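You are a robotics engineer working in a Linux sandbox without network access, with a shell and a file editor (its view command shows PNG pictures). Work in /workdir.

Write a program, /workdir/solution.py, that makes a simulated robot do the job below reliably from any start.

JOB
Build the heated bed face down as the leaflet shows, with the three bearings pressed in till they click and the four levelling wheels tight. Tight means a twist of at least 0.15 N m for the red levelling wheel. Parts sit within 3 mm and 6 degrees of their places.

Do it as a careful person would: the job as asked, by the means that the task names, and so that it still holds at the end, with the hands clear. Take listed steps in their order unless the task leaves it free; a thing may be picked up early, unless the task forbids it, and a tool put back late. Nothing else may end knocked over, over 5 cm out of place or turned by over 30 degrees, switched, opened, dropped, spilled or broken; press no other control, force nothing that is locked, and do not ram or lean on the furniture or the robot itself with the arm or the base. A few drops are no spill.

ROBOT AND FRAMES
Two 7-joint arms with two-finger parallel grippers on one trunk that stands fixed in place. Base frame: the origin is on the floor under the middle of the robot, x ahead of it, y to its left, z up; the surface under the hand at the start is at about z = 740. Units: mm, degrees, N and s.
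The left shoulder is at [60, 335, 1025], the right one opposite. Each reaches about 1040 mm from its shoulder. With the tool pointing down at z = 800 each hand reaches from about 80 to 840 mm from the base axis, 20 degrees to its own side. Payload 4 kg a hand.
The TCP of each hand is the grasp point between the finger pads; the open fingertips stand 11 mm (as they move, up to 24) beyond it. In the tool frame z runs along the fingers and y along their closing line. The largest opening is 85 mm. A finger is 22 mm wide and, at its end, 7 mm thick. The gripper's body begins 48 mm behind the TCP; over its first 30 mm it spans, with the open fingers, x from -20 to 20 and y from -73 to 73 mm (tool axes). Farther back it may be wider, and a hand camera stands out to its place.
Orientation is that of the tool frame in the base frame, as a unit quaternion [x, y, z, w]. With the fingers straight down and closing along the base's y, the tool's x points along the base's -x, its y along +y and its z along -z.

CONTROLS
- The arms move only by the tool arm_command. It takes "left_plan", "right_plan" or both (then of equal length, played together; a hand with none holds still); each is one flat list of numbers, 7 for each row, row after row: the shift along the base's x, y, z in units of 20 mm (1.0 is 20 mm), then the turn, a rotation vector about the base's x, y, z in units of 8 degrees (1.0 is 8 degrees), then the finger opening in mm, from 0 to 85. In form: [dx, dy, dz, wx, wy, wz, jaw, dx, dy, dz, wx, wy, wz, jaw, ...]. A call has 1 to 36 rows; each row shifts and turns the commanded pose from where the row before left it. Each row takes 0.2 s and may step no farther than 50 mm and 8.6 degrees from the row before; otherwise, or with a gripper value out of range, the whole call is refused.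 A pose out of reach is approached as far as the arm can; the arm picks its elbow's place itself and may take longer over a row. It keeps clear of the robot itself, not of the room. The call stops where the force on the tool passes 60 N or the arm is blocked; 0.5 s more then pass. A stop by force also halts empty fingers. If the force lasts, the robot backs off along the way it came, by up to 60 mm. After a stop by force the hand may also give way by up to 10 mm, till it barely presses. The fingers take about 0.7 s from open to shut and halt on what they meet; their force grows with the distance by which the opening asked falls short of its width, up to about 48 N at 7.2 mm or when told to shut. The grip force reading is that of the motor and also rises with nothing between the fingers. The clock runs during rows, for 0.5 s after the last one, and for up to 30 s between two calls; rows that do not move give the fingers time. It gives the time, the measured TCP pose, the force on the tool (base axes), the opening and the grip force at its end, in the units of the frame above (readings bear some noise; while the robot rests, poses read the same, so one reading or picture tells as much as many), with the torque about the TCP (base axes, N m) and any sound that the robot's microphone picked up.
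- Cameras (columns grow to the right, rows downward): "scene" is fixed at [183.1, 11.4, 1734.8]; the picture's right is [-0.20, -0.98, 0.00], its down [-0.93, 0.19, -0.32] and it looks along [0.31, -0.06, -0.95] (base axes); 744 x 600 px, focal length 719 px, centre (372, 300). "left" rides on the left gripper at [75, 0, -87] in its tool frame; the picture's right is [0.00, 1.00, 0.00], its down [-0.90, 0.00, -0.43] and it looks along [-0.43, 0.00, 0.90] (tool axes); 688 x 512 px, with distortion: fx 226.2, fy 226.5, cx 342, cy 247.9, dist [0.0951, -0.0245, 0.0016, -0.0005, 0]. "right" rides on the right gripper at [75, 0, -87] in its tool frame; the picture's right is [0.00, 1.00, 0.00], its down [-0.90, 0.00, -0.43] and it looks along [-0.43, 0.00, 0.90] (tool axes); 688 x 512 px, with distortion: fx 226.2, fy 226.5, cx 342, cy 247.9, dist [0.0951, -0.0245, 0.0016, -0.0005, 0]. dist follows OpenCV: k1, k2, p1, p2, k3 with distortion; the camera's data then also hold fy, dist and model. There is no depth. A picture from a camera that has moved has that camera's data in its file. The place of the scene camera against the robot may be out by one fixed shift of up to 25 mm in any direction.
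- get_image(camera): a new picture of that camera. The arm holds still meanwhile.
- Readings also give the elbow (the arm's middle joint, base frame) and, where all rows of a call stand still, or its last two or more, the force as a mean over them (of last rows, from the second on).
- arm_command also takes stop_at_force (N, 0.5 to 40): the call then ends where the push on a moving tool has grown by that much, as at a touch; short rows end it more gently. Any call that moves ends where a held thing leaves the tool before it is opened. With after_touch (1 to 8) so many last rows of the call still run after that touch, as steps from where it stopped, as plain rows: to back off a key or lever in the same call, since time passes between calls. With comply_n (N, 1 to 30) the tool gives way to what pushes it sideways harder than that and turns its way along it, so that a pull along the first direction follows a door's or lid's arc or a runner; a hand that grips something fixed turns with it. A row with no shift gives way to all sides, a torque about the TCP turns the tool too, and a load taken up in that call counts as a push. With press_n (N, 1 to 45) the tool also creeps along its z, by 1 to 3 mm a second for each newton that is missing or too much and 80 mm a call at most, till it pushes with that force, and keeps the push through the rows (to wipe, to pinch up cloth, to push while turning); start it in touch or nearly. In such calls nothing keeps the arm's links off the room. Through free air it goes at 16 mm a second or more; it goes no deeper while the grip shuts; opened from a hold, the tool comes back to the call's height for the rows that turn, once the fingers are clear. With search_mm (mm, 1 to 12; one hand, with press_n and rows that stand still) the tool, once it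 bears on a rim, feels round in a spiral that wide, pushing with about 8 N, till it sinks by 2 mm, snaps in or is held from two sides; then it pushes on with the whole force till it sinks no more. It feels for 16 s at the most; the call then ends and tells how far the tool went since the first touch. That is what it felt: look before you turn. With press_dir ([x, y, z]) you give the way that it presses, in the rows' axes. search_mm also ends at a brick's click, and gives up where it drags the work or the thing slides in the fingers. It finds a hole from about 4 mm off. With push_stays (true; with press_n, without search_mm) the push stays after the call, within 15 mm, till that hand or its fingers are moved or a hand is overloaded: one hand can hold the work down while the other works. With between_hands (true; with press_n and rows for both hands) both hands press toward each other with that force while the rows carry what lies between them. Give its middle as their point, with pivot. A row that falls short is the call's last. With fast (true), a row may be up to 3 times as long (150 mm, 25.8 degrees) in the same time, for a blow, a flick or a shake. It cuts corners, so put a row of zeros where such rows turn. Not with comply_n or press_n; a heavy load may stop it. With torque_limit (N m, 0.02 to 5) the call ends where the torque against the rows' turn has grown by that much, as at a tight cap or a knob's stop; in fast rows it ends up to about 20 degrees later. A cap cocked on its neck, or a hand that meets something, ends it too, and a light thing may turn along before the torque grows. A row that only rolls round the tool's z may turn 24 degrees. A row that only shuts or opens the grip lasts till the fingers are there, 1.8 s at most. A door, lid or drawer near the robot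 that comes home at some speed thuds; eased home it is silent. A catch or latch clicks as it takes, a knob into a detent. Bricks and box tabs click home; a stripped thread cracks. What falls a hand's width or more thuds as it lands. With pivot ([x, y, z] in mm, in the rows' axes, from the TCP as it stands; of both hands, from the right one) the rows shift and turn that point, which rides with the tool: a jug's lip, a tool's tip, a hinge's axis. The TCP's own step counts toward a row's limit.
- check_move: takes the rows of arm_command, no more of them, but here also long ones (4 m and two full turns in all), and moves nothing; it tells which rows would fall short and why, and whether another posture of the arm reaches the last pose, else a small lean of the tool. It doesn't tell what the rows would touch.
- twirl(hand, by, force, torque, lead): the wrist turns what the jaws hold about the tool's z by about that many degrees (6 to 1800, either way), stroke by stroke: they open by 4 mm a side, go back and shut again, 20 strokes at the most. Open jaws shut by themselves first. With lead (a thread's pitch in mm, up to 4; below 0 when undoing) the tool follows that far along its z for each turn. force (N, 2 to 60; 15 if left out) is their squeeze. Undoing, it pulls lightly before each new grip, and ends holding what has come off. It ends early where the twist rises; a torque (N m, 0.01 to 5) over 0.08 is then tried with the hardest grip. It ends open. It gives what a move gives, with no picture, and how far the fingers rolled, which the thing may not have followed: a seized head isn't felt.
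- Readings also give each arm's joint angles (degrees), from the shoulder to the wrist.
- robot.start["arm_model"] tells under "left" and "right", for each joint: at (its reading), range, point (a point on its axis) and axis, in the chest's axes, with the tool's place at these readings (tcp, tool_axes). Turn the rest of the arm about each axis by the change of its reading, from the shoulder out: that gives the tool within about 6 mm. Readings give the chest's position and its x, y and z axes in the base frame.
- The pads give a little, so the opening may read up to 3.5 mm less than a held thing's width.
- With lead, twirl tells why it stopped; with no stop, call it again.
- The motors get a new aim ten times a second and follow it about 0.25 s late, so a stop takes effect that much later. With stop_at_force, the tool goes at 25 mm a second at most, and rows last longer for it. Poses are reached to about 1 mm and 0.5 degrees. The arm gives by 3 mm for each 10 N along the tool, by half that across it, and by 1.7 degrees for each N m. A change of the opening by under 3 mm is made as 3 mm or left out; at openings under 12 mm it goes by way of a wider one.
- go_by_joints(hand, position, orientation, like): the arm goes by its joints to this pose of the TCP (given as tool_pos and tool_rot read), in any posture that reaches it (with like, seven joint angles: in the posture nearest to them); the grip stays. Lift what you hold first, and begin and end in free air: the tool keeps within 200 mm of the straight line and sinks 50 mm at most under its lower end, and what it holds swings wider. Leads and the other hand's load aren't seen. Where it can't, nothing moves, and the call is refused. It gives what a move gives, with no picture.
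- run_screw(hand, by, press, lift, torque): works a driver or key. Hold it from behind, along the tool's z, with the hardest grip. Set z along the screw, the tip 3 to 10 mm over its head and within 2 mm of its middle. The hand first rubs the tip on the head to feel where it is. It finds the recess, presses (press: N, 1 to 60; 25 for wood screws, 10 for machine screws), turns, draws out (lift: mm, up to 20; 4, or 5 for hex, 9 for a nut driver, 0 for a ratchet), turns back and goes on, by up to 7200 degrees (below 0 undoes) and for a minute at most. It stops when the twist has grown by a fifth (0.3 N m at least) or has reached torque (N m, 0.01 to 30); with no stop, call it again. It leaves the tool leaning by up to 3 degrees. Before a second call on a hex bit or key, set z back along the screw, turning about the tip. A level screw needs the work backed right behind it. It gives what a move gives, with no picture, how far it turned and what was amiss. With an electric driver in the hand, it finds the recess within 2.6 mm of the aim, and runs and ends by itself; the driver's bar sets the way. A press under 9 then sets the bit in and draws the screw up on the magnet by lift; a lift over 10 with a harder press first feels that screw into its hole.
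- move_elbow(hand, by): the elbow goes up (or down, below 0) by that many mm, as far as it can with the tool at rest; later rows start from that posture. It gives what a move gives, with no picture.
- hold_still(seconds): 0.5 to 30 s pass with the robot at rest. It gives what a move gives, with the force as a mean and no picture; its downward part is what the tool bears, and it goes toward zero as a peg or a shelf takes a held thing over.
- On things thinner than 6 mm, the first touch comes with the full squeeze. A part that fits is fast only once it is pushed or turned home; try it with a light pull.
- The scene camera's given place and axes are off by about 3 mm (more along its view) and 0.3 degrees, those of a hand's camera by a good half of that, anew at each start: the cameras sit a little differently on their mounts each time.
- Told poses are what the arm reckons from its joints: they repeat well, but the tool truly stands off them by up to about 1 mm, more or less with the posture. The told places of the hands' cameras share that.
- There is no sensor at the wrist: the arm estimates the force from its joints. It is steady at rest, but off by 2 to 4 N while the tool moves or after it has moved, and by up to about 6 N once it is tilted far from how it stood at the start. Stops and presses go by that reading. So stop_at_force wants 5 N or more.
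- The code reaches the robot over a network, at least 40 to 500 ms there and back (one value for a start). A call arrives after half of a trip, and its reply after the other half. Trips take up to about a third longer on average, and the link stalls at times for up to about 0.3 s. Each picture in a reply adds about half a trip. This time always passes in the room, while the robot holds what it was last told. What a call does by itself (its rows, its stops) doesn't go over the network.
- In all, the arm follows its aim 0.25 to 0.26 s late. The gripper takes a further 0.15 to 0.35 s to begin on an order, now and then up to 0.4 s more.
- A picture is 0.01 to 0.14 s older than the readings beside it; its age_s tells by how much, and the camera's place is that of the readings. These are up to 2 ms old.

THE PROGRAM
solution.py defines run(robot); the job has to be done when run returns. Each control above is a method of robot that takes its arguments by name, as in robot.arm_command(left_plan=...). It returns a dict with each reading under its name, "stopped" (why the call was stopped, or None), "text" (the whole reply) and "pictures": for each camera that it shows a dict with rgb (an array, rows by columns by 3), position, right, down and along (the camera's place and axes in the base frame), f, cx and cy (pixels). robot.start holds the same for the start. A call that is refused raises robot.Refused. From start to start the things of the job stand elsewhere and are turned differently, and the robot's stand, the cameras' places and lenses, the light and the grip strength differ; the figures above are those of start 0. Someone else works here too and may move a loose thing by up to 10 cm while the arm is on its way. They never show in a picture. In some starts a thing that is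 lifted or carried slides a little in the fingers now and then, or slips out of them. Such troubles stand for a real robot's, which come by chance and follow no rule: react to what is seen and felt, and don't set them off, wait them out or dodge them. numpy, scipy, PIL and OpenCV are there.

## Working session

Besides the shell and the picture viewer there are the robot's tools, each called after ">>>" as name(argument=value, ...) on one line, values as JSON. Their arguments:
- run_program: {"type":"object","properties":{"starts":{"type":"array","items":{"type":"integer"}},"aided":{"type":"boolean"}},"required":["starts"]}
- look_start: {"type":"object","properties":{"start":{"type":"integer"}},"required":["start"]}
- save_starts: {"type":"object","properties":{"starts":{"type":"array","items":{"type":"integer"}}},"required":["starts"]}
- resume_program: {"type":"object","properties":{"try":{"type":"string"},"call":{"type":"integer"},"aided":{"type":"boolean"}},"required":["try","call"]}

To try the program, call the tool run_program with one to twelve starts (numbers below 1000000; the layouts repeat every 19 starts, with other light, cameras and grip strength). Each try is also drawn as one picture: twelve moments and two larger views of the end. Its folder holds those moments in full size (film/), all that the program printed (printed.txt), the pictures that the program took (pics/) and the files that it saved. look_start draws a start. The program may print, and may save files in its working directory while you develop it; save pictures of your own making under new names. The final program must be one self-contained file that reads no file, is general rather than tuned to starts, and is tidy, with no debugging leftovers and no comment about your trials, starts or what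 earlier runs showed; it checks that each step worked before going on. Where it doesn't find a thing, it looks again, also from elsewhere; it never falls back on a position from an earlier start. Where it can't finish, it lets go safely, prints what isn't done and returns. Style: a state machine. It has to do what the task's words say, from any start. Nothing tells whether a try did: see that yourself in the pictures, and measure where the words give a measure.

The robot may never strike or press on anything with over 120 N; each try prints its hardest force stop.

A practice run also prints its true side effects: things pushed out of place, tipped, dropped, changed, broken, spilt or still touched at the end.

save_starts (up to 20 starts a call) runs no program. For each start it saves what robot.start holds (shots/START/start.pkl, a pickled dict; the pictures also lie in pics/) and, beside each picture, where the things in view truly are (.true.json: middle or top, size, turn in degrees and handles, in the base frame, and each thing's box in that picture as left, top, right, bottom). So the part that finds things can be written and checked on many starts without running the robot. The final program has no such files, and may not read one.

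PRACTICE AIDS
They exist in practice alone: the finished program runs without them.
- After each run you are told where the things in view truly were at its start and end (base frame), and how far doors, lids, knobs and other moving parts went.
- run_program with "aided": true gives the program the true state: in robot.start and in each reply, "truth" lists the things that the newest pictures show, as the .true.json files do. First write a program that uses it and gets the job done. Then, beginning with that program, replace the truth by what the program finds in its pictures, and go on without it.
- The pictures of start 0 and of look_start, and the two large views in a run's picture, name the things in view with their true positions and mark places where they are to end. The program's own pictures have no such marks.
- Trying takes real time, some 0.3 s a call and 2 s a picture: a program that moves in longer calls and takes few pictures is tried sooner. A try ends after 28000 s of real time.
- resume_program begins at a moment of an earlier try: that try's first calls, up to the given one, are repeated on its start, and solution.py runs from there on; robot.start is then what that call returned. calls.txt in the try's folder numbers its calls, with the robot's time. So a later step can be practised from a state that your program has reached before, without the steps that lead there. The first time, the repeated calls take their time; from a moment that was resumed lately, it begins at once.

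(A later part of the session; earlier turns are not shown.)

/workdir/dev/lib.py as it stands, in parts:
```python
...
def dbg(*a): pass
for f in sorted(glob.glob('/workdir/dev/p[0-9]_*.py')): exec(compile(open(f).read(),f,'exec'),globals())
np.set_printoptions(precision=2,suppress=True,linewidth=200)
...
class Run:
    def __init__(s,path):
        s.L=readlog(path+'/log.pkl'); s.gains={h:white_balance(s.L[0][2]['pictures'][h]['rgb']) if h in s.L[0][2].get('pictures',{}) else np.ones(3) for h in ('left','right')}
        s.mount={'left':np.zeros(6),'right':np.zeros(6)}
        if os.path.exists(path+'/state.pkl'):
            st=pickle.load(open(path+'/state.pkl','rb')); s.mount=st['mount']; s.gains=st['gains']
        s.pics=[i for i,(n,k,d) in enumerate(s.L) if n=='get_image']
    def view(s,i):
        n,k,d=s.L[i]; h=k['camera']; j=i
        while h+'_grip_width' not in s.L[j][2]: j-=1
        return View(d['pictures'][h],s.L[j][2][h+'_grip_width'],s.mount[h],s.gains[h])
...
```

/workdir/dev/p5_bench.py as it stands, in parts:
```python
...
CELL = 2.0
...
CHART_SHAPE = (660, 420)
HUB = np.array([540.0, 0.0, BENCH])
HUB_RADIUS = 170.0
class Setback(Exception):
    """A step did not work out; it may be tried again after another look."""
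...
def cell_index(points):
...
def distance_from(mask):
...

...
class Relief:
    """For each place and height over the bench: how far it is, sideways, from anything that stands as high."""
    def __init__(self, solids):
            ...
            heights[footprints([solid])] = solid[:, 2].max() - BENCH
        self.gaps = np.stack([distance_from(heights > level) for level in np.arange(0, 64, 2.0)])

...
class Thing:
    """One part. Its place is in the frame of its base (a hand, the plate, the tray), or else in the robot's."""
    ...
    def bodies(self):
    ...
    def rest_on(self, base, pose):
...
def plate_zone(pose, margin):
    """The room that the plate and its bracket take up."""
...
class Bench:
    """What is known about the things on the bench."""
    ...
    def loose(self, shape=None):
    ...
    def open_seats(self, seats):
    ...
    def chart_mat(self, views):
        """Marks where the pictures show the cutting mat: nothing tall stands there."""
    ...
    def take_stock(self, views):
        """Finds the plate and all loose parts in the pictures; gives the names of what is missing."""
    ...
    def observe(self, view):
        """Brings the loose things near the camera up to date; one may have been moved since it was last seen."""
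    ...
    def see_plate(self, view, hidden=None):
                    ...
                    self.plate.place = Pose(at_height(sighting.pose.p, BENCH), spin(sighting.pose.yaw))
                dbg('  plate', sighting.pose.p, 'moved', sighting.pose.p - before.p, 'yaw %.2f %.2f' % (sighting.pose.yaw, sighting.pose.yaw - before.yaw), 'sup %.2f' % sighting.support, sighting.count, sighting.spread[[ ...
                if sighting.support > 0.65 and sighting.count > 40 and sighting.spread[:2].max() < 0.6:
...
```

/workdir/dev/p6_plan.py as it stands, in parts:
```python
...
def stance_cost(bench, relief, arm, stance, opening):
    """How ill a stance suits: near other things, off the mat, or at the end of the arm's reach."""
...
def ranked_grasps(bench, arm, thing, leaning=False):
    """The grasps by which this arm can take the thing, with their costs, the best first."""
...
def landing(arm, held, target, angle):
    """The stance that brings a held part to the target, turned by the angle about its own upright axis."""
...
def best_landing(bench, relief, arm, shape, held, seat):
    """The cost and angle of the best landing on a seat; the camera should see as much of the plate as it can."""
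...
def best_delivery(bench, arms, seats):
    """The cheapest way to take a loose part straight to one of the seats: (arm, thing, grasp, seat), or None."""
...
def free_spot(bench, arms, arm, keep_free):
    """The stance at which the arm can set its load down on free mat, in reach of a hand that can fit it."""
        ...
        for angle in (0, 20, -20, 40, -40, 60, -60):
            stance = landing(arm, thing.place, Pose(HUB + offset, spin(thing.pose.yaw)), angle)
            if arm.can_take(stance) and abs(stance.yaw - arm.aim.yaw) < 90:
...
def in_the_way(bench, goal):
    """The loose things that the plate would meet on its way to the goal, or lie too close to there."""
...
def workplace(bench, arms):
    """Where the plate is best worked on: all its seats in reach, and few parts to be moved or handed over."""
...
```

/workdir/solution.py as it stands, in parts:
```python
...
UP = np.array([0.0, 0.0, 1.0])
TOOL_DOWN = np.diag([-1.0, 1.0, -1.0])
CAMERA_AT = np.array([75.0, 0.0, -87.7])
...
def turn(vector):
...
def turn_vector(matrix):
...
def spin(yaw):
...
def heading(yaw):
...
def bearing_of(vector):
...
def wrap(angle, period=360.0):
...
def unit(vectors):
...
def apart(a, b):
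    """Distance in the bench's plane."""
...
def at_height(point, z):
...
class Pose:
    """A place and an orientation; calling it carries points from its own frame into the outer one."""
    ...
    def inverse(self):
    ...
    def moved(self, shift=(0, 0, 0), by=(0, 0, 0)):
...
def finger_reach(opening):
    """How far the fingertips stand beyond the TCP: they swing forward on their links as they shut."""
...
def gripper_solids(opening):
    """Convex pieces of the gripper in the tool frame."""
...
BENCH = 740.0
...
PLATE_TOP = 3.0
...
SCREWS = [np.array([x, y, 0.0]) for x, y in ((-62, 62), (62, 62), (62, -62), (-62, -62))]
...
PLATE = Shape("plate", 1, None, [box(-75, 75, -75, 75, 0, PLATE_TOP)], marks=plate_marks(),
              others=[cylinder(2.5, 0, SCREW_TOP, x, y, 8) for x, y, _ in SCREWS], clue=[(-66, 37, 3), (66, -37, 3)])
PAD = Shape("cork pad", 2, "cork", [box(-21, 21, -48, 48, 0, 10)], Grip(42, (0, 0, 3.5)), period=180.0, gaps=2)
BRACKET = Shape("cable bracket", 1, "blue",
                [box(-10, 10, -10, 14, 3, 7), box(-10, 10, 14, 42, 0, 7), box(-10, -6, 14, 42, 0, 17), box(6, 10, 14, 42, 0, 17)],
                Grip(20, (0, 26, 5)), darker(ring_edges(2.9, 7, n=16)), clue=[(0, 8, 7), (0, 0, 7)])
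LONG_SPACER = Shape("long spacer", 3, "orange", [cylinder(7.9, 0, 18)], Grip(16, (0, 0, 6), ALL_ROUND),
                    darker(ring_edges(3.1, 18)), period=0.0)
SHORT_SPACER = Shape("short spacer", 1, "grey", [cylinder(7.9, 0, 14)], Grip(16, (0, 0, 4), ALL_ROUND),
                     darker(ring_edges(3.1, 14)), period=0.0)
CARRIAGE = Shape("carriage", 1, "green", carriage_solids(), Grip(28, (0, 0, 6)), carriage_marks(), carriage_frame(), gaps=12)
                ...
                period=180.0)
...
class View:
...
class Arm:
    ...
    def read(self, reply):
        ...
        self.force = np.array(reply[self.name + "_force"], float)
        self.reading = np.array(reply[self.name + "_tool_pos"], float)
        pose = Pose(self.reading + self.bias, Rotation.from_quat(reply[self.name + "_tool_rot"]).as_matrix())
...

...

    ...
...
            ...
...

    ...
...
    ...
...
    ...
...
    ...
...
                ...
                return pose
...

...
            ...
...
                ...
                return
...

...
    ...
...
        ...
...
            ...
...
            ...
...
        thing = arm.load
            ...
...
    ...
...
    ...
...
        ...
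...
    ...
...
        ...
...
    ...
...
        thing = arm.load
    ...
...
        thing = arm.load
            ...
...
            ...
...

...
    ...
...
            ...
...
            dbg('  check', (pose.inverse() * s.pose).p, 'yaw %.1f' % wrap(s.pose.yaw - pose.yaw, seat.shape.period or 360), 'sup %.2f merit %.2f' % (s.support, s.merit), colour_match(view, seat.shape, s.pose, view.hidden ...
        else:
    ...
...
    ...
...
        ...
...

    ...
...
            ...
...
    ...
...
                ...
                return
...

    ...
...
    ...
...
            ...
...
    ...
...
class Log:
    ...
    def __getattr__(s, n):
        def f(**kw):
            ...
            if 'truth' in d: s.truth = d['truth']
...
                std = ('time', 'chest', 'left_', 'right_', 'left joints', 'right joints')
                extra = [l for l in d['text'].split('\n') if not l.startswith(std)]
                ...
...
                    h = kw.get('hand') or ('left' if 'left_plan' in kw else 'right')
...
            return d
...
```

View /workdir/tmp/a.png

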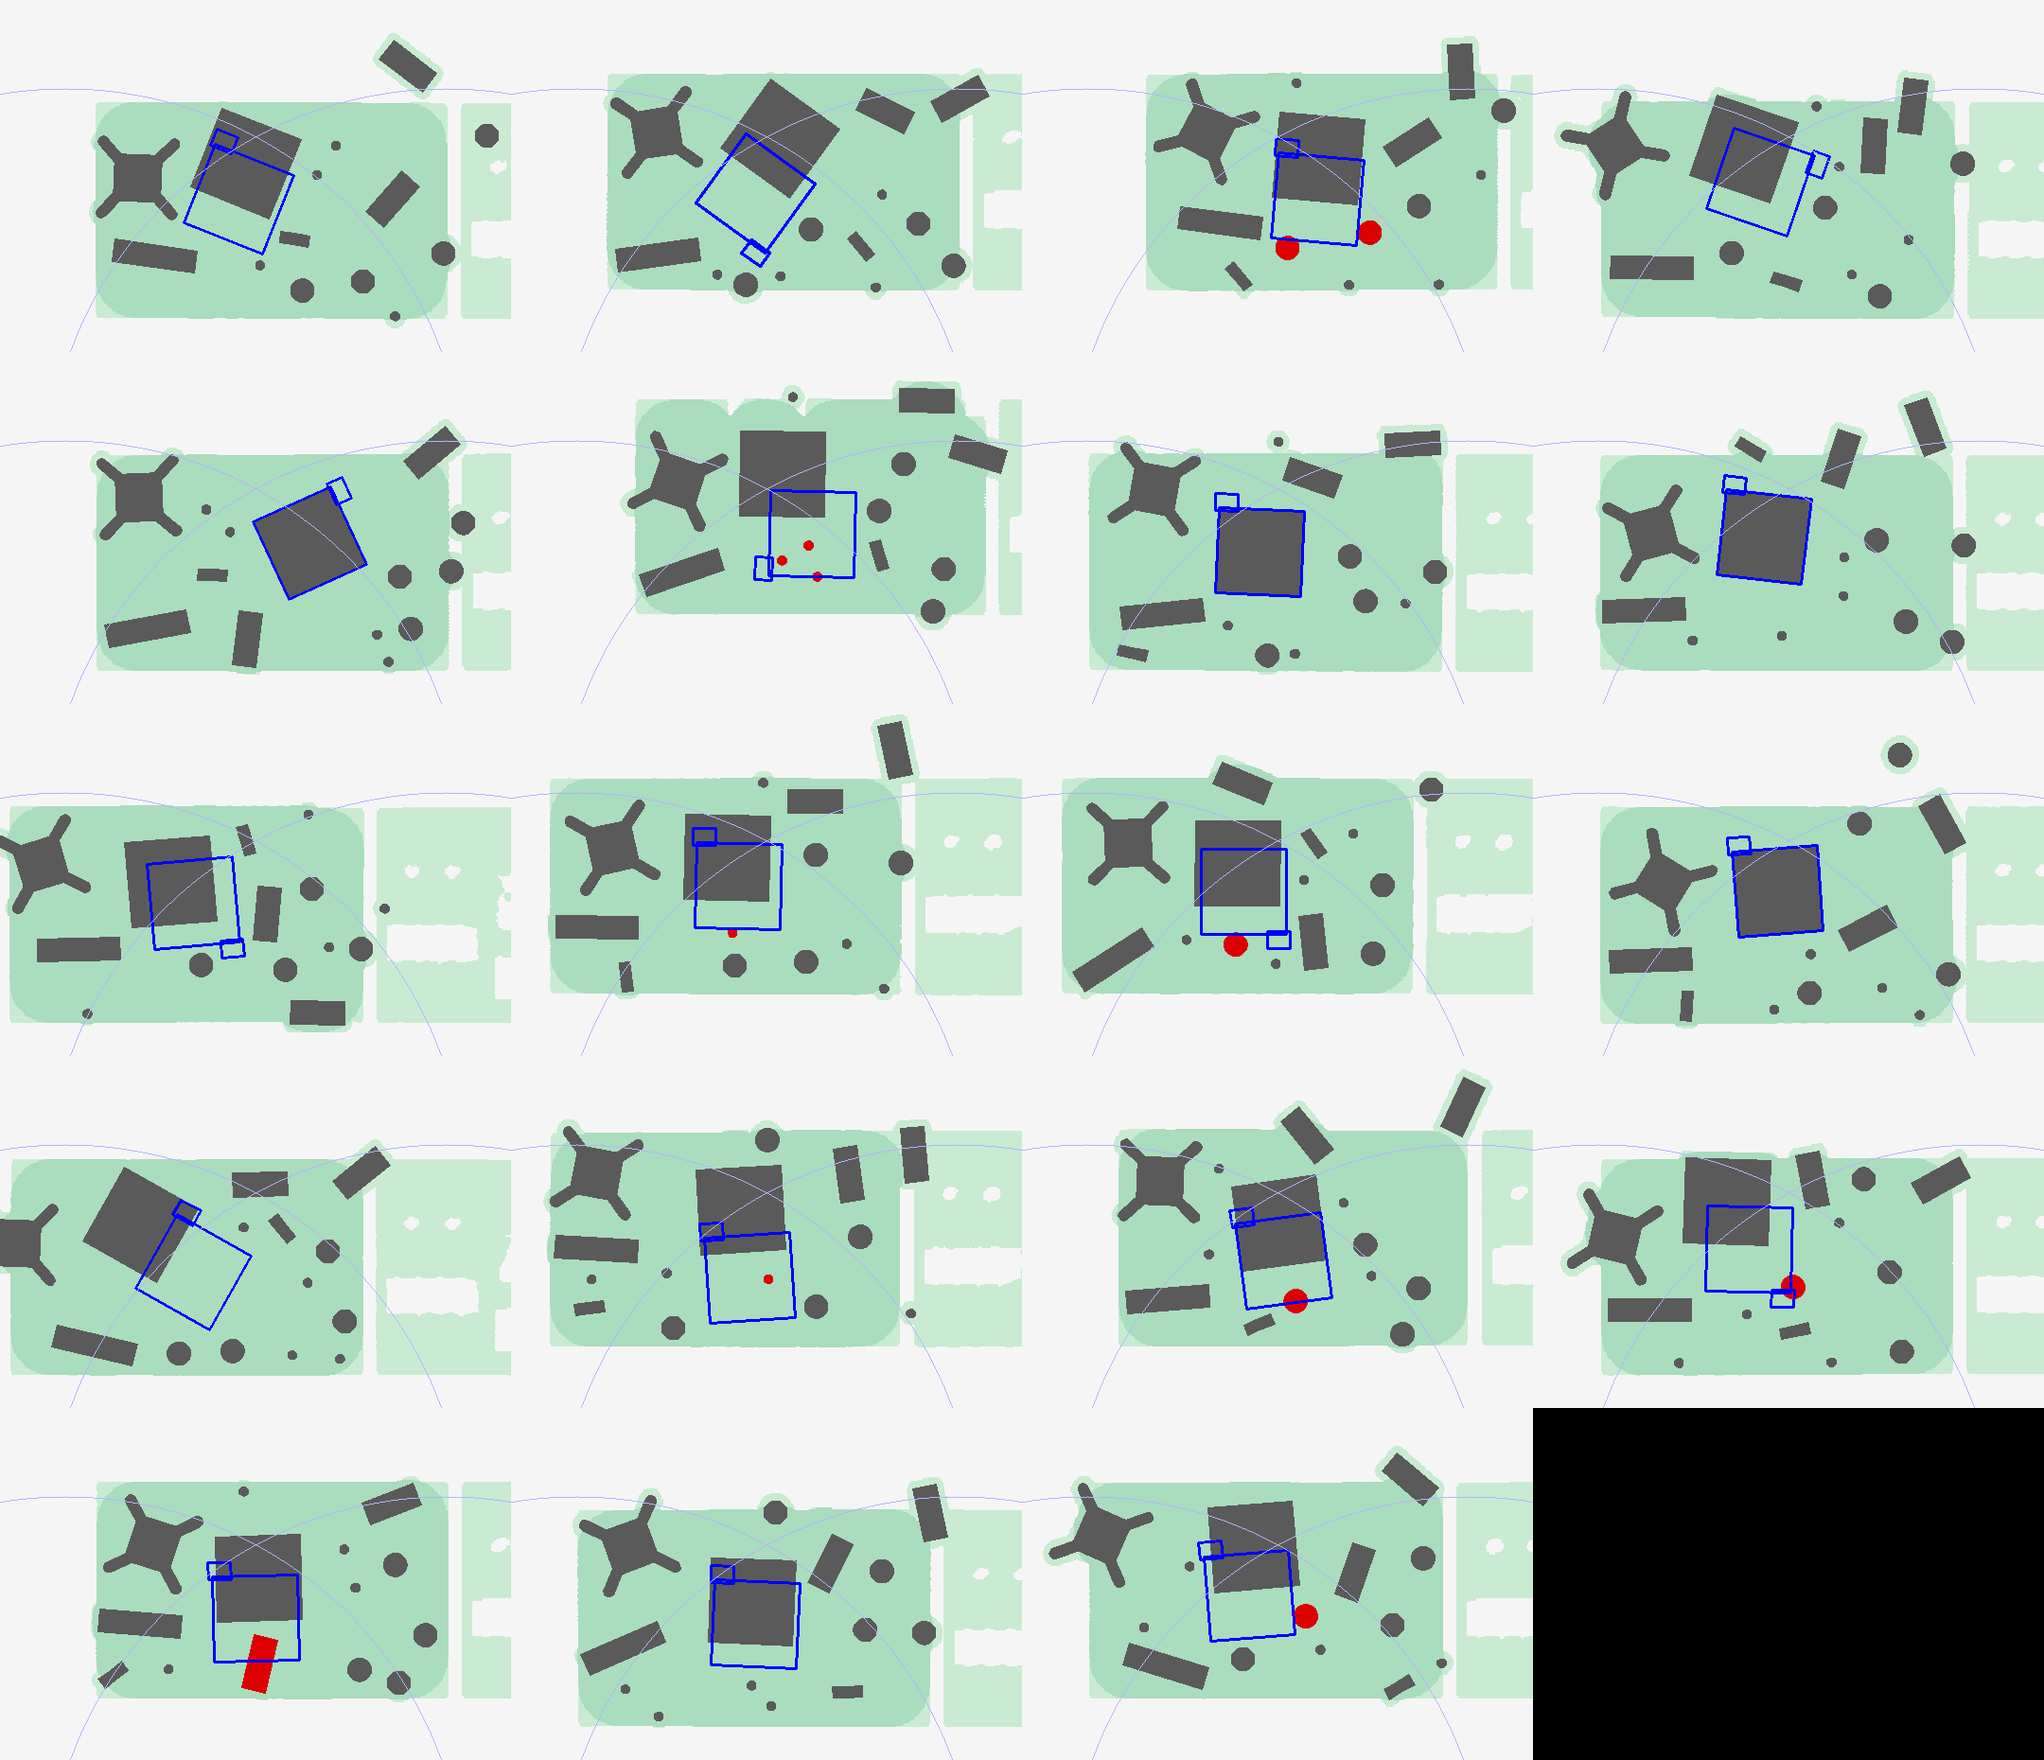

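```bash
cd /workdir/dev; python3 - <<'E'
s=open('p5_bench.py').read()
s=s.replace("return cv2.distanceTransform((~mask).view(np.uint8), cv2.DIST_L2, 3) * CELL","return np.minimum(cv2.distanceTransform((~mask).view(np.uint8), cv2.DIST_L2, 3), 1000) * CELL")
s=s.replace("np.stack([np.minimum(distance_from(heights > level), 100) for level","np.stack([distance_from(heights > level) for level")
open('p5_bench.py','w').write(s)
s=open('p6_plan.py').read()
s=s.replace("    level = turn(turn_vector(thing.pose.R) * [0, 0, 1]) if thing.pose.tilt < 1 else spin(thing.pose.yaw)\n","")
s=s.replace("Pose(HUB + offset, level)","Pose(HUB + offset, spin(thing.pose.yaw))")
open('p6_plan.py','w').write(s)
E
cat > p7_hands.py <<'E'


# ---------------------------------------------------------------- what the hands can do

SQUEEZE = 8.0
PROBES = [np.zeros(3)] * 2 + [radius * heading(angle) for radius, first, step in ((0.8, 0, 60), (1.6, 0, 45))
                              for angle in sorted(np.arange(first, 360, step), key=lambda a: a % 180)]


class Moved(Exception):
    """A thing is not where it was planned for; the step has to be planned anew."""


def inward(stance, arm):
    """The nearest stance over the middle of the mat, where the hand can turn without meeting anything tall."""
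    offset = at_height(stance.p - HUB, 0)
    p = stance.p - offset * max(0.0, 1 - HUB_RADIUS / max(np.linalg.norm(offset), 1.0))
    return Stance(p, np.clip(stance.yaw, *arm.yaw_range(p)), stance.lean)


class Hands:
    """The two arms and the moves that they make on the bench."""

    def __init__(self, robot, bench):
        self.robot, self.bench = robot, bench
        self.arms = [Arm(robot, "left"), Arm(robot, "right")]
        self.holder = None

    def other(self, arm):
        return self.arms[arm is self.arms[0]]

    # ---- getting about

    def move(self, arm, *goals, **options):
        """Like Arm.move, but a load that has left the fingers is a setback."""
        arrived = arm.move(*goals, **options)
        if arm.load and arm.width < arm.jaw + 2.5:
            thing, arm.load = arm.load, None
            thing.rest_on(None, Pose(at_height(thing.pose.p, BENCH), spin(thing.pose.yaw)))
            raise Setback(f"the {thing.shape.name} slipped out of the fingers")
        return arrived

    def go(self, arm, *goals, **options):
        if not self.move(arm, *goals, **options):
            raise Setback(f"the {arm.name} arm was stopped on its way")

    def rise(self, arm, jaw=None):
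        self.go(arm, arm.aim.at(max(arm.aim.p[2], CRUISE)), step=20, jaw=jaw)

    def travel(self, arm, goal, jaw=None):
        """Lifts clear of everything, crosses by the middle of the mat and comes down to the goal."""
        if self.other(arm) is not self.holder:
            self.park(self.other(arm))
        arm.parked = False
        self.cross(arm, goal, jaw)

    def cross(self, arm, goal, jaw=None):
        if arm.aim.p[2] < CRUISE - 3:
            self.rise(arm)
        start, above = arm.aim, goal.at(max(goal.p[2], CRUISE))
        path = [above]
        if apart(start.p, goal.p) > 130 or abs(start.yaw - goal.yaw) > 25:
            path = [inward(start, arm), inward(above, arm), above]
        self.go(arm, *path, jaw=jaw)
        if goal.p[2] < above.p[2]:
            self.go(arm, goal, step=15)

    def parking(self, arm):
        return Stance([400.0, 420.0 * arm.side, 1060.0], 30.0 * arm.side)

    def park(self, arm):
        if not arm.parked:
            self.cross(arm, self.parking(arm))
            arm.parked = True

    def steer(self, arm, goal):
        """Brings the tool over the goal as closely as the arm can."""
        self.go(arm, goal, step=10)
        for _ in range(3):
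            miss = at_height(arm.measured.p - goal.p, 0)
            if np.linalg.norm(miss) < 0.35:
                break
            self.go(arm, arm.aim.shifted(-miss))

    def lookout(self, arm, stance):
        """Above the stance, with the camera as nearly over that place as the arm and the room allow."""
        for shift in (50, 25):
            above = stance.at(CRUISE).shifted(heading(stance.yaw) * shift)
            if not stance.lean.round().any() and arm.can_take(above) and self.bench.off_mat[cell_index(above.p)] < 10:
                return above
        return stance.at(CRUISE)

    # ---- looking

    def see_plate(self, arm, view):
        """The plate's pose as this hand sees it; if it is not found, the hand looks again from higher up."""
        for height in (0, 60, 130):
            if height:
                self.go(arm, inward(arm.aim.at(CRUISE + height), arm))
                view = arm.look()
            hidden = view.hidden
            if self.holder and self.holder is not arm:
                hidden = hidden | view.cover([self.holder.pose(solid) for solid in gripper_solids(0.0)], 4)
            pose = self.bench.see_plate(view, hidden)
            if pose:
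                return pose
        raise Setback("the plate is not to be seen")

    def find(self, arm, thing):
        """Looks at a loose thing from where the hand is, and from higher up if it is not there."""
        subject = thing.base or thing
        before = thing.pose
        for height in (0, 110):
            if height:
                self.go(arm, inward(arm.aim.at(CRUISE + height), arm))
            view = arm.look()
            self.bench.observe(view)
            if subject.seen_in is view:
                dbg('  found', thing.shape.name, thing.pose.p, 'shift', thing.pose.p - before.p, 'yaw %.1f' % thing.pose.yaw)
                if height or apart(thing.pose.p, before.p) > 12 or abs(wrap(thing.pose.yaw - before.yaw)) > 10:
                    raise Moved(thing.shape.name)
                return
        raise Setback(f"the {thing.shape.name} is not where it was")

    def see_load(self, arm, view, freedom):
        """The load's place in the tool's frame, as fitted to the picture."""
        sighting = fit(view, arm.load.shape, view.tool * arm.load.place, freedom, (3, 2, 1.5), frame=view.tool.R)
        return view.tool.inverse() * sighting.pose, sighting.support

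    # ---- taking and leaving

    def pick(self, arm, thing, grasp):
        shape = thing.shape
        dbg('PICK', shape.name, arm.name, thing.pose.p, 'grasp', grasp.yaw, grasp.lean, grasp.along, grasp.skew)
        self.travel(arm, self.lookout(arm, grasp.stance(arm, thing.pose)), jaw=grasp.opening)
        self.find(arm, thing)
        stance = grasp.stance(arm, thing.pose)
        self.go(arm, stance.at(max(stance.p[2] + 30, BENCH + 68)), step=25)
        self.move(arm, stance, step=5, stop_at_force=10)
        if arm.measured.p[2] > stance.p[2] + 2.5:
            raise Setback(f"the fingers met something over the {shape.name}")
        width = arm.grip(shape.grip.width - SQUEEZE)
        if not shape.grip.width - 4.5 < width < (80 if grasp.skew else shape.grip.width + 2.5):
            arm.grip(grasp.opening)
            raise Setback(f"the fingers did not close on the {shape.name}")
        arm.load = thing
        thing.rest_on(arm, thing.pose)
        if not (grasp.lean or grasp.skew or shape is BEARING):
            self.see_grip(arm, arm.look())
        self.rise(arm)
        if shape is BEARING:
            thing.place, support = self.see_load(arm, arm.look(), (2, 0.01, 0.01, 0.01, 0.01, 0.01))
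            dbg('  bearing held', thing.place.p, support)
            thing.place.p[1] = 0.0

    def see_grip(self, arm, view):
        """Closing fingers centre and straighten a part; along them it stays where it was seen from above."""
        thing = arm.load
        seen, support = self.see_load(arm, view, (1.5, 2, 0.01, 0.01, 0.01, 3 if thing.shape.period else 0.01))
        dbg('  grip w', arm.width, 'held', thing.place.p, seen.p, 'turn', turn_vector(seen.R @ thing.place.R.T), 'sup %.2f' % support)
        arm.as_gripped = seen
        if abs(seen.p[0] - thing.place.p[0]) > 2.0 or support < 0.4:
            arm.load = None
            thing.rest_on(None, thing.pose)
            arm.grip(thing.shape.grip.opening)
            raise Setback(f"the {thing.shape.name} does not sit well in the fingers")
        thing.place = Pose([thing.place.p[0], seen.p[1], thing.place.p[2]], seen.R)

    def release(self, arm, base, pose, by=8.0):
        thing, arm.load = arm.load, None
        arm.grip(max(arm.width, thing.shape.grip.width) + by)
        thing.rest_on(base, pose)
        return thing

    def put_down(self, arm, keep_free):
        """Sets the load down on free mat."""
        stance = free_spot(self.bench, self.arms, arm, keep_free)
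        dbg('PUT DOWN', arm.load.shape.name, stance.p, stance.yaw)
        self.travel(arm, stance.shifted(24 * UP))
        self.move(arm, stance.shifted(8 * UP), step=5, stop_at_force=8) and self.move(arm, stance.shifted(-UP), step=2, stop_at_force=6)
        dbg('  down', arm.measured.p - stance.p)
        pose = arm.load.pose
        self.release(arm, None, Pose(at_height(pose.p, BENCH), spin(pose.yaw)), by=12)
        self.rise(arm)

    def set_aside(self, thing, keep_free):
        """Carries a thing that is in the way, or out of upright reach, to a better spot."""
        options = [(cost + 0.5 * arm.parked, arm, grasp) for arm in self.arms
                   for cost, grasp in ranked_grasps(self.bench, arm, thing, leaning=True)[:1]]
        if not options:
            raise Setback(f"no hand reaches the {thing.shape.name}")
        _, arm, grasp = min(options, key=lambda option: option[0])
        self.pick(arm, thing, grasp)
        self.put_down(arm, keep_free)

    def drag_plate(self, goal):
        """Pinches one of the plate's screws and slides the plate over the mat."""
        plate, options = self.bench.plate, []
        relief = Relief([body for thing in self.bench.loose() for body in thing.bodies()])
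        for arm, screw, yaw in itertools.product(self.arms, SCREWS, range(0, 360, 30)):
            ends = [arm.stance_for(Pose(pose(screw) + (9 + finger_reach(5)) * UP, spin(yaw) @ TOOL_DOWN)) for pose in (plate.pose, goal)]
            cost = sum(stance_cost(self.bench, relief, arm, stance, 26) for stance in ends) + abs(ends[0].yaw - ends[1].yaw)
            ahead = np.dot(unit(plate.pose(screw) - plate.pose.p), unit(goal.p - plate.pose.p))
            options.append((cost - ahead + 0.5 * arm.parked + apart(ends[0].pose(CAMERA_AT), plate.pose.p) / 100, arm, screw, ends[0]))
        cost, arm, screw, stance = min(options, key=lambda option: option[0])
        if cost == np.inf:
            raise Setback("no hand reaches a screw of the plate")
        dbg('DRAG', arm.name, screw, stance.p, stance.yaw, 'to', goal.p)
        self.travel(arm, stance.at(CRUISE), jaw=26)
        pose = self.see_plate(arm, arm.look())
        if apart(pose(screw), stance.p) > 12:
            raise Moved(PLATE.name)
        stance = Stance(at_height(pose(screw), stance.p[2]), stance.yaw)
        self.go(arm, stance.at(CRUISE))
        self.go(arm, stance, step=5, stop_at_force=10)
        arm.grip(0)
        self.move(arm, Stance(at_height(goal(screw), stance.p[2]), stance.yaw), step=5, stop_at_force=12)
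        plate.place = plate.place.moved(at_height(arm.measured.p - stance.p, 0))
        arm.grip(22)
        self.rise(arm)
        self.see_plate(arm, arm.look())

    # ---- fitting parts

    def follow_load(self, arm, view):
        """Takes up any slide of the load since it was gripped."""
        thing = arm.load
        if thing.shape is BEARING:
            return
        believed, thing.place = thing.place, arm.as_gripped
        dbg('  load xy', *[(s.p - thing.place.p, turn_vector(s.R @ thing.place.R.T), round(u, 2)) for s, u in (self.see_load(arm, view, f) for f in ((2, 1, 0.01, 0.01, 0.01, 1), (2, 1, 2, 0.5, 3, 1)))])
        thing.place = believed
        if thing.shape is CARRIAGE:
            thing.place, _ = self.see_load(arm, view, (1, 1, 1, 1, 1, 1))

    def bring_in(self, arm, seat):
        """Lowers the load onto its seat, feeling round for the way in; gives how far above the seat it stopped."""
        thing = arm.load
        cost, angle = best_landing(self.bench, self.bench.relief(), arm, thing.shape, thing.place, seat)
        if cost == np.inf:
            raise Moved(PLATE.name)
        goal = landing(arm, thing.place, self.bench.plate.pose * seat.place, angle)
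        hover = max(seat.rise + 5, 14)
        self.travel(arm, goal.shifted(hover * UP))
        for probe in PROBES:
            view = arm.look()
            self.follow_load(arm, view)
            goal = landing(arm, thing.place, self.see_plate(arm, view) * seat.place, angle)
            if np.linalg.norm(goal.p + hover * UP - arm.aim.p) > 6:
                if not arm.can_take(goal):
                    raise Moved(PLATE.name)
                self.travel(arm, goal.shifted(hover * UP))
                continue
            self.steer(arm, goal.shifted(spin(goal.yaw) @ probe + (seat.rise + 1.5) * UP))
            miss = arm.measured.p - goal.p
            if self.move(arm, arm.aim.at(goal.p[2] + max(seat.rise - 4, 0)), step=1, stop_at_force=6) and seat.rise > 4:
                self.move(arm, arm.aim.at(goal.p[2]), step=3, stop_at_force=8)
            left = arm.measured.p[2] - goal.p[2]
            dbg('  probe', probe[:2], 'miss', miss[:2], (arm.measured.p - goal.p)[:2], 'left %.2f of %.1f' % (left, seat.rise), 'F', arm.force)
            if left < max(seat.rise - 4, 1.5):
                return left
            self.go(arm, arm.aim.at(goal.p[2] + hover), step=10)
        raise Setback(f"the {thing.shape.name} does not find its seat")

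    def press_home(self, arm):
        """Presses the held bearing into its holder until it clicks."""
        top = arm.aim
        for force in (28, 37, 45):
            self.move(arm, arm.aim, rest=5, press_n=force)
            dbg('  press', force, arm.measured.p - top.p, arm.force)
            if heard(arm.reply):
                return True
        return False

    def fit_part(self, arm, seat):
        """Puts the load on its seat, lets go and checks that it sits there."""
        dbg('FIT', seat.shape.name, seat.place.p, arm.name)
        self.bring_in(arm, seat)
        clicked = seat.shape is not BEARING or self.press_home(arm)
        thing = self.release(arm, self.bench.plate, self.bench.plate.pose * seat.place)
        self.bench.fitted[seat] = thing
        if seat.shape is BEARING:
            arm.move(arm.aim.shifted(44 * UP))
            arm.aim = arm.measured
        self.rise(arm)
        self.go(arm, self.lookout(arm, arm.aim))
        view = arm.look()
        pose = self.see_plate(arm, view) * seat.place
        if seat.shape is not BEARING:
            s = judged(view, seat.shape, pose, view.hidden, (3, 3, 0.01, 0.01, 0.01, 5))
            dbg('  check', (pose.inverse() * s.pose).p, 'yaw %.1f' % wrap(s.pose.yaw - pose.yaw, seat.shape.period or 360), 'sup %.2f merit %.2f' % (s.support, s.merit), colour_match(view, seat.shape, s.pose, view.hidden))
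        else:
            dbg('  clicked', clicked)

    # ---- holding the plate

    def holding_stance(self, arm, edge, flip):
        """Shut fingertips on the middle of one of the plate's edges, the hand leaning away from the plate."""
        out = self.bench.plate.pose.yaw + bearing_of(edge)
        lean = turn(30 * heading(out + 90))
        tip = self.bench.plate.pose(edge * 63 + (PLATE_TOP + 3.5) * UP)
        return arm.stance_for(Pose(tip + lean @ UP * finger_reach(0), lean @ spin(out + flip) @ TOOL_DOWN))

    def hold_plate(self, arm, edge, flip):
        self.travel(arm, self.holding_stance(arm, edge, flip).at(CRUISE), jaw=0)
        self.see_plate(arm, arm.look())
        stance = self.holding_stance(arm, edge, flip)
        dbg('HOLD', arm.name, edge, flip, stance.p, stance.yaw)
        self.travel(arm, stance.shifted(12 * UP))
        self.move(arm, stance.shifted(-5 * UP), step=1.5, stop_at_force=6)
        dbg('  touch', arm.measured.p - stance.p)
        if abs(arm.measured.p[2] - stance.p[2]) > 4:
            raise Setback("the holding hand did not find the plate")
        self.holder = arm
        self.move(arm, arm.aim, rest=4, press_n=12, press_dir=[0, 0, -1], push_stays=True)

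    def let_plate_go(self):
        if self.holder:
            arm = self.holder
            self.park(self.other(arm))
            self.holder = None
            arm.move(arm.aim.shifted(40 * UP))
            arm.aim = arm.measured


def heard(reply):
    return any(word in line for line in reply["text"].splitlines() if "heard" in line for word in ("snap", "click"))
E
cat > p8_job.py <<'E'


# ---------------------------------------------------------------- the job

SURVEY = [[(500, 210, 985, 0), (670, 210, 985, 0)], [(440, 120, 950, 40), (600, 60, 930, 90), (690, 160, 920, 10)]]
CALIBRATION = [(25, 70, 45, 0), (95, 35, -45, 0), (165, 85, 0, 45), (235, 70, -45, 0), (305, 35, 45, 15)]


class Builder:
    """The state machine. Each state does one piece of work, checks it, and gives the state that comes next."""

    def __init__(self, robot):
        self.robot = robot
        self.bench = Bench()
        self.hands = Hands(robot, self.bench)
        self.arms = self.hands.arms
        self.tight = set()
        self.interrupted = None

    def run(self):
        state, setbacks = self.start, 0
        state = resumed(self, state)  # dbg(
        while state:
            checkpoint(self, state)  # dbg(
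            try:
                state = state()
            except Moved as moved:
                dbg('MOVED', moved)
                setbacks += 0.3
                self.interrupted, state = state, self.empty_hands
            except (Setback, self.robot.Refused) as trouble:
                print("Setback:", trouble)
                dbg('SETBACK', trouble)
                setbacks += 1
                if state not in (self.recover, self.empty_hands):
                    self.interrupted = state
                state = self.recover
            if setbacks > 6:
                return

    def start(self):
        for arm in self.arms:
            self.hands.go(arm, self.hands.parking(arm))
            arm.parked = True
        return self.survey

    def look_round(self):
        views = []
        for tour in SURVEY:
            for arm in self.arms:
                for x, y, z, yaw in tour:
                    self.hands.travel(arm, Stance([x, y * arm.side, z], yaw * arm.side), jaw=85)
                    views.append(arm.look())
            missing = self.bench.take_stock(views)
            dbg('STOCK', missing, [(t.shape.name, t.pose.p[:2].round().tolist()) for t in self.bench.loose()])
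            if not missing:
                return
        raise Setback("not found: " + ", ".join(missing))

    def survey(self):
        self.look_round()
        return self.make_room

    def make_room(self):
        """Draws the plate to where the hands can work on it, after clearing its way."""
        goal = workplace(self.bench, self.arms)
        blocking = [thing for thing in in_the_way(self.bench, goal) if thing.shape.grip]
        dbg('ROOM', self.bench.plate.pose.p, goal.p, [t.shape.name for t in blocking])
        if blocking:
            sweep = np.vstack([plate_zone(pose, 8)[0] for pose in (self.bench.plate.pose, goal)])
            self.hands.set_aside(blocking[0], [sweep] + plate_zone(goal, 10))
        elif apart(goal.p, self.bench.plate.pose.p) > 8:
            self.hands.drag_plate(goal)
        else:
            return self.calibrate_cameras
        return self.make_room

    def calibrate_cameras(self):
        for arm in sorted(self.arms, key=lambda arm: arm.parked):
            centre, views = self.bench.plate.pose.p, []
            for roll, ahead, aside, higher in CALIBRATION:
                yaw = bearing_of(centre - arm.shoulder) + arm.side * roll
                p = at_height(centre + heading(yaw) * ahead + heading(yaw + 90) * aside, CRUISE + higher)
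                p = p + unit(at_height(arm.shoulder - p, 0)) * max(0.0, 20 - arm.spare_reach(p))
                self.hands.travel(arm, inward(Stance(p, yaw), arm), jaw=85)
                views.append(arm.look())
                self.hands.see_plate(arm, views[-1])
            mount, pose, support = calibrate(views, self.bench.plate.pose)
            dbg('MOUNT', arm.name, mount, pose.p, pose.yaw, support)
            if support < 0.7 or np.abs(mount[:3]).max() > 7:
                raise Setback("the pictures of the plate do not agree")
            arm.mount, self.bench.plate.place = mount, pose
        return self.lay_pads

    def fit_one(self, seats):
        """Fits one more part to these seats, or first brings it within reach; tells whether all are filled."""
        seats = self.bench.open_seats(seats)
        if not seats:
            return True
        delivery = best_delivery(self.bench, self.arms, seats)
        if delivery:
            arm, thing, grasp, seat = delivery
            self.hands.pick(arm, thing, grasp)
            self.hands.fit_part(arm, seat)
        else:
            thing = min(self.bench.loose(seats[0].shape), key=lambda thing: apart(thing.pose.p, HUB))
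            self.hands.set_aside(thing, plate_zone(self.bench.plate.pose, 10))
        return False

    def lay_pads(self):
        return self.hang_bracket if self.fit_one(PAD_SEATS) else self.lay_pads

    def hang_bracket(self):
        return self.stack_spacers if self.fit_one([BRACKET_SEAT]) else self.hang_bracket

    def stack_spacers(self):
        return self.lower_carriage if self.fit_one(SPACER_SEATS) else self.stack_spacers

    def lower_carriage(self):
        return self.press_bearings if self.fit_one([CARRIAGE_SEAT]) else self.lower_carriage

    def press_bearings(self):
        return self.start_wheels if self.fit_one(BEARING_SEATS) else self.press_bearings

    def start_wheels(self):
        return self.tighten_wheels if self.fit_one(WHEEL_SEATS) else self.start_wheels

    def tighten_wheels(self):
        return experiment(self)

    def empty_hands(self):
        for arm in self.arms:
            if arm.load:
                self.hands.put_down(arm, plate_zone(self.bench.plate.pose, 10))
        return self.interrupted

    def recover(self):
        self.hands.let_plate_go()
        self.empty_hands()
        self.look_round()
        return self.interrupted


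def run(robot):
    robot = Log(robot)  # dbg(
    Builder(robot).run()
E
cat > x_log.py <<'E'


import pickle as _pickle, copy as _copy, time as _time, traceback as _tb
_DBG = None
RESUME = None
def dbg(*a):
    global _DBG
    if _DBG is None: _DBG = open('dbg.txt', 'w')
    with np.printoptions(precision=2, suppress=True, linewidth=200):
        print(*a, file=_DBG, flush=True)
class Log:
    def __init__(s, robot):
        s.r = robot; s.start = robot.start; s.Refused = robot.Refused; s.f = open('log.pkl', 'wb'); s.n = 0; s.t = 0; s.truth=robot.start.get('truth'); s.dump('start', {}, robot.start)
    def dump(s, n, kw, d):
        _pickle.dump((n, kw, {k: v for k, v in d.items() if k != 'pictures' or n in ('start', 'get_image')}), s.f); s.f.flush()
    def __getattr__(s, n):
        def f(**kw):
            d = getattr(s.r, n)(**kw); s.n += 1; s.dump(n, kw, d); s.t = d.get('time', s.t)
            if 'truth' in d: s.truth = d['truth']
            if n == 'get_image': dbg(f'  #{s.n} look', kw['camera'])
            elif n != 'check_move':
                std = ('time', 'chest', 'left_', 'right_', 'left joints', 'right joints')
                extra = [l for l in d['text'].split('\n') if not l.startswith(std)]
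                opts = {k: v for k, v in kw.items() if 'plan' not in k}
                if extra or set(opts)-{'stop_at_force'}:
                    h = kw.get('hand') or ('left' if 'left_plan' in kw else 'right')
                    dbg(f'  #{s.n} t={s.t}', n, opts, h[0], d[h + '_tool_pos'], 'F', d[h + '_force'], 'T', d[h + '_ft_torque'], 'w', d[h + '_grip_width'], '|', ' / '.join(extra)[:260])
            return d
        return f
_SHAPES = None
def _state_of(b):
    shapes = [PLATE, PAD, BRACKET, LONG_SPACER, SHORT_SPACER, CARRIAGE, WHEEL, BEARING, TRAY]
    T = [b.bench.plate] + b.bench.things if b.bench.plate else []
    ref = lambda x: None if x is None else (x.name if isinstance(x, Arm) else T.index(x))
    return dict(things=[(shapes.index(t.shape), t.place.p, t.place.R, ref(t.base)) for t in T], fitted={SEATS.index(k): ref(v) for k, v in b.bench.fitted.items()},
                mat=np.packbits(b.bench.mat), tight=[SEATS.index(k) for k in b.tight],
                arms=[dict(mount=a.mount, gains=a.gains, bias=a.bias, looks=a.looks, jaw=a.jaw, parked=a.parked, aim=(a.aim.p, a.aim.yaw, a.aim.lean)) for a in b.arms])
_STATES = {}
def checkpoint(b, state):
    dbg(f'== {state.__name__} call {b.robot.n} t={b.robot.t}')
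    _STATES[b.robot.n] = (state.__name__, _state_of(b)); _pickle.dump(_STATES, open('states.pkl', 'wb'))
    _pickle.dump(dict(mount={a.name: a.mount for a in b.arms}, gains={a.name: a.gains if a.gains is not None else np.ones(3) for a in b.arms}), open('state.pkl', 'wb'))
def resumed(b, state):
    if not RESUME: return state
    name, S = _pickle.load(open(f'/workdir/runs/{RESUME[0]}/states.pkl', 'rb'))[RESUME[1]]
    shapes = [PLATE, PAD, BRACKET, LONG_SPACER, SHORT_SPACER, CARRIAGE, WHEEL, BEARING, TRAY]
    T = [Thing(shapes[k], Pose(p, R)) for k, p, R, _ in S['things']]
    for t, (_, _, _, base) in zip(T, S['things']):
        t.base = None if base is None else (b.arms[base == 'right'] if isinstance(base, str) else T[base])
        if isinstance(t.base, Arm): t.base.load = t
    b.bench.plate, b.bench.things = T[0], T[1:]; b.bench.fitted = {SEATS[k]: T[v] for k, v in S['fitted'].items()}
    b.bench.mat = np.unpackbits(S['mat'])[:CHART_SHAPE[0] * CHART_SHAPE[1]].reshape(CHART_SHAPE) > 0; b.bench.chart_mat([]); b.tight = {SEATS[k] for k in S['tight']}
    for a, d in zip(b.arms, S['arms']):
        d = dict(d); aim = d.pop('aim'); a.__dict__.update(d); a.read(b.robot.start); a.aim = Stance(*aim)
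    b.interrupted = getattr(b, RESUME[2]) if len(RESUME) > 2 else None
    return getattr(b, name)
def experiment(b):
    return None
E
cat > mk.sh <<'E'
#!/bin/bash
# mk.sh [extra files]: debug build.  mk.sh final: clean build.
cd /workdir/dev
if [ "$1" = final ]; then cat p[0-9]_*.py | grep -v 'dbg(' > ../solution.py
else cat p[0-9]_*.py x_log.py "$@" > ../solution.py; fi
python3 -m py_compile ../solution.py; python3 -m pyflakes ../solution.py 2>/dev/null; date
E
sed -i 's/^for f in sorted(glob.glob/def dbg(*a): pass\nfor f in sorted(glob.glob/' lib.py; bash mk.sh; python3 -c "import pyflakes" 
```

```text
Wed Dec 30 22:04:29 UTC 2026Traceback (most recent call last):
  File "<string>", line 1, in <module>
    import pyflakes
ModuleNotFoundError: No module named 'pyflakes'
```

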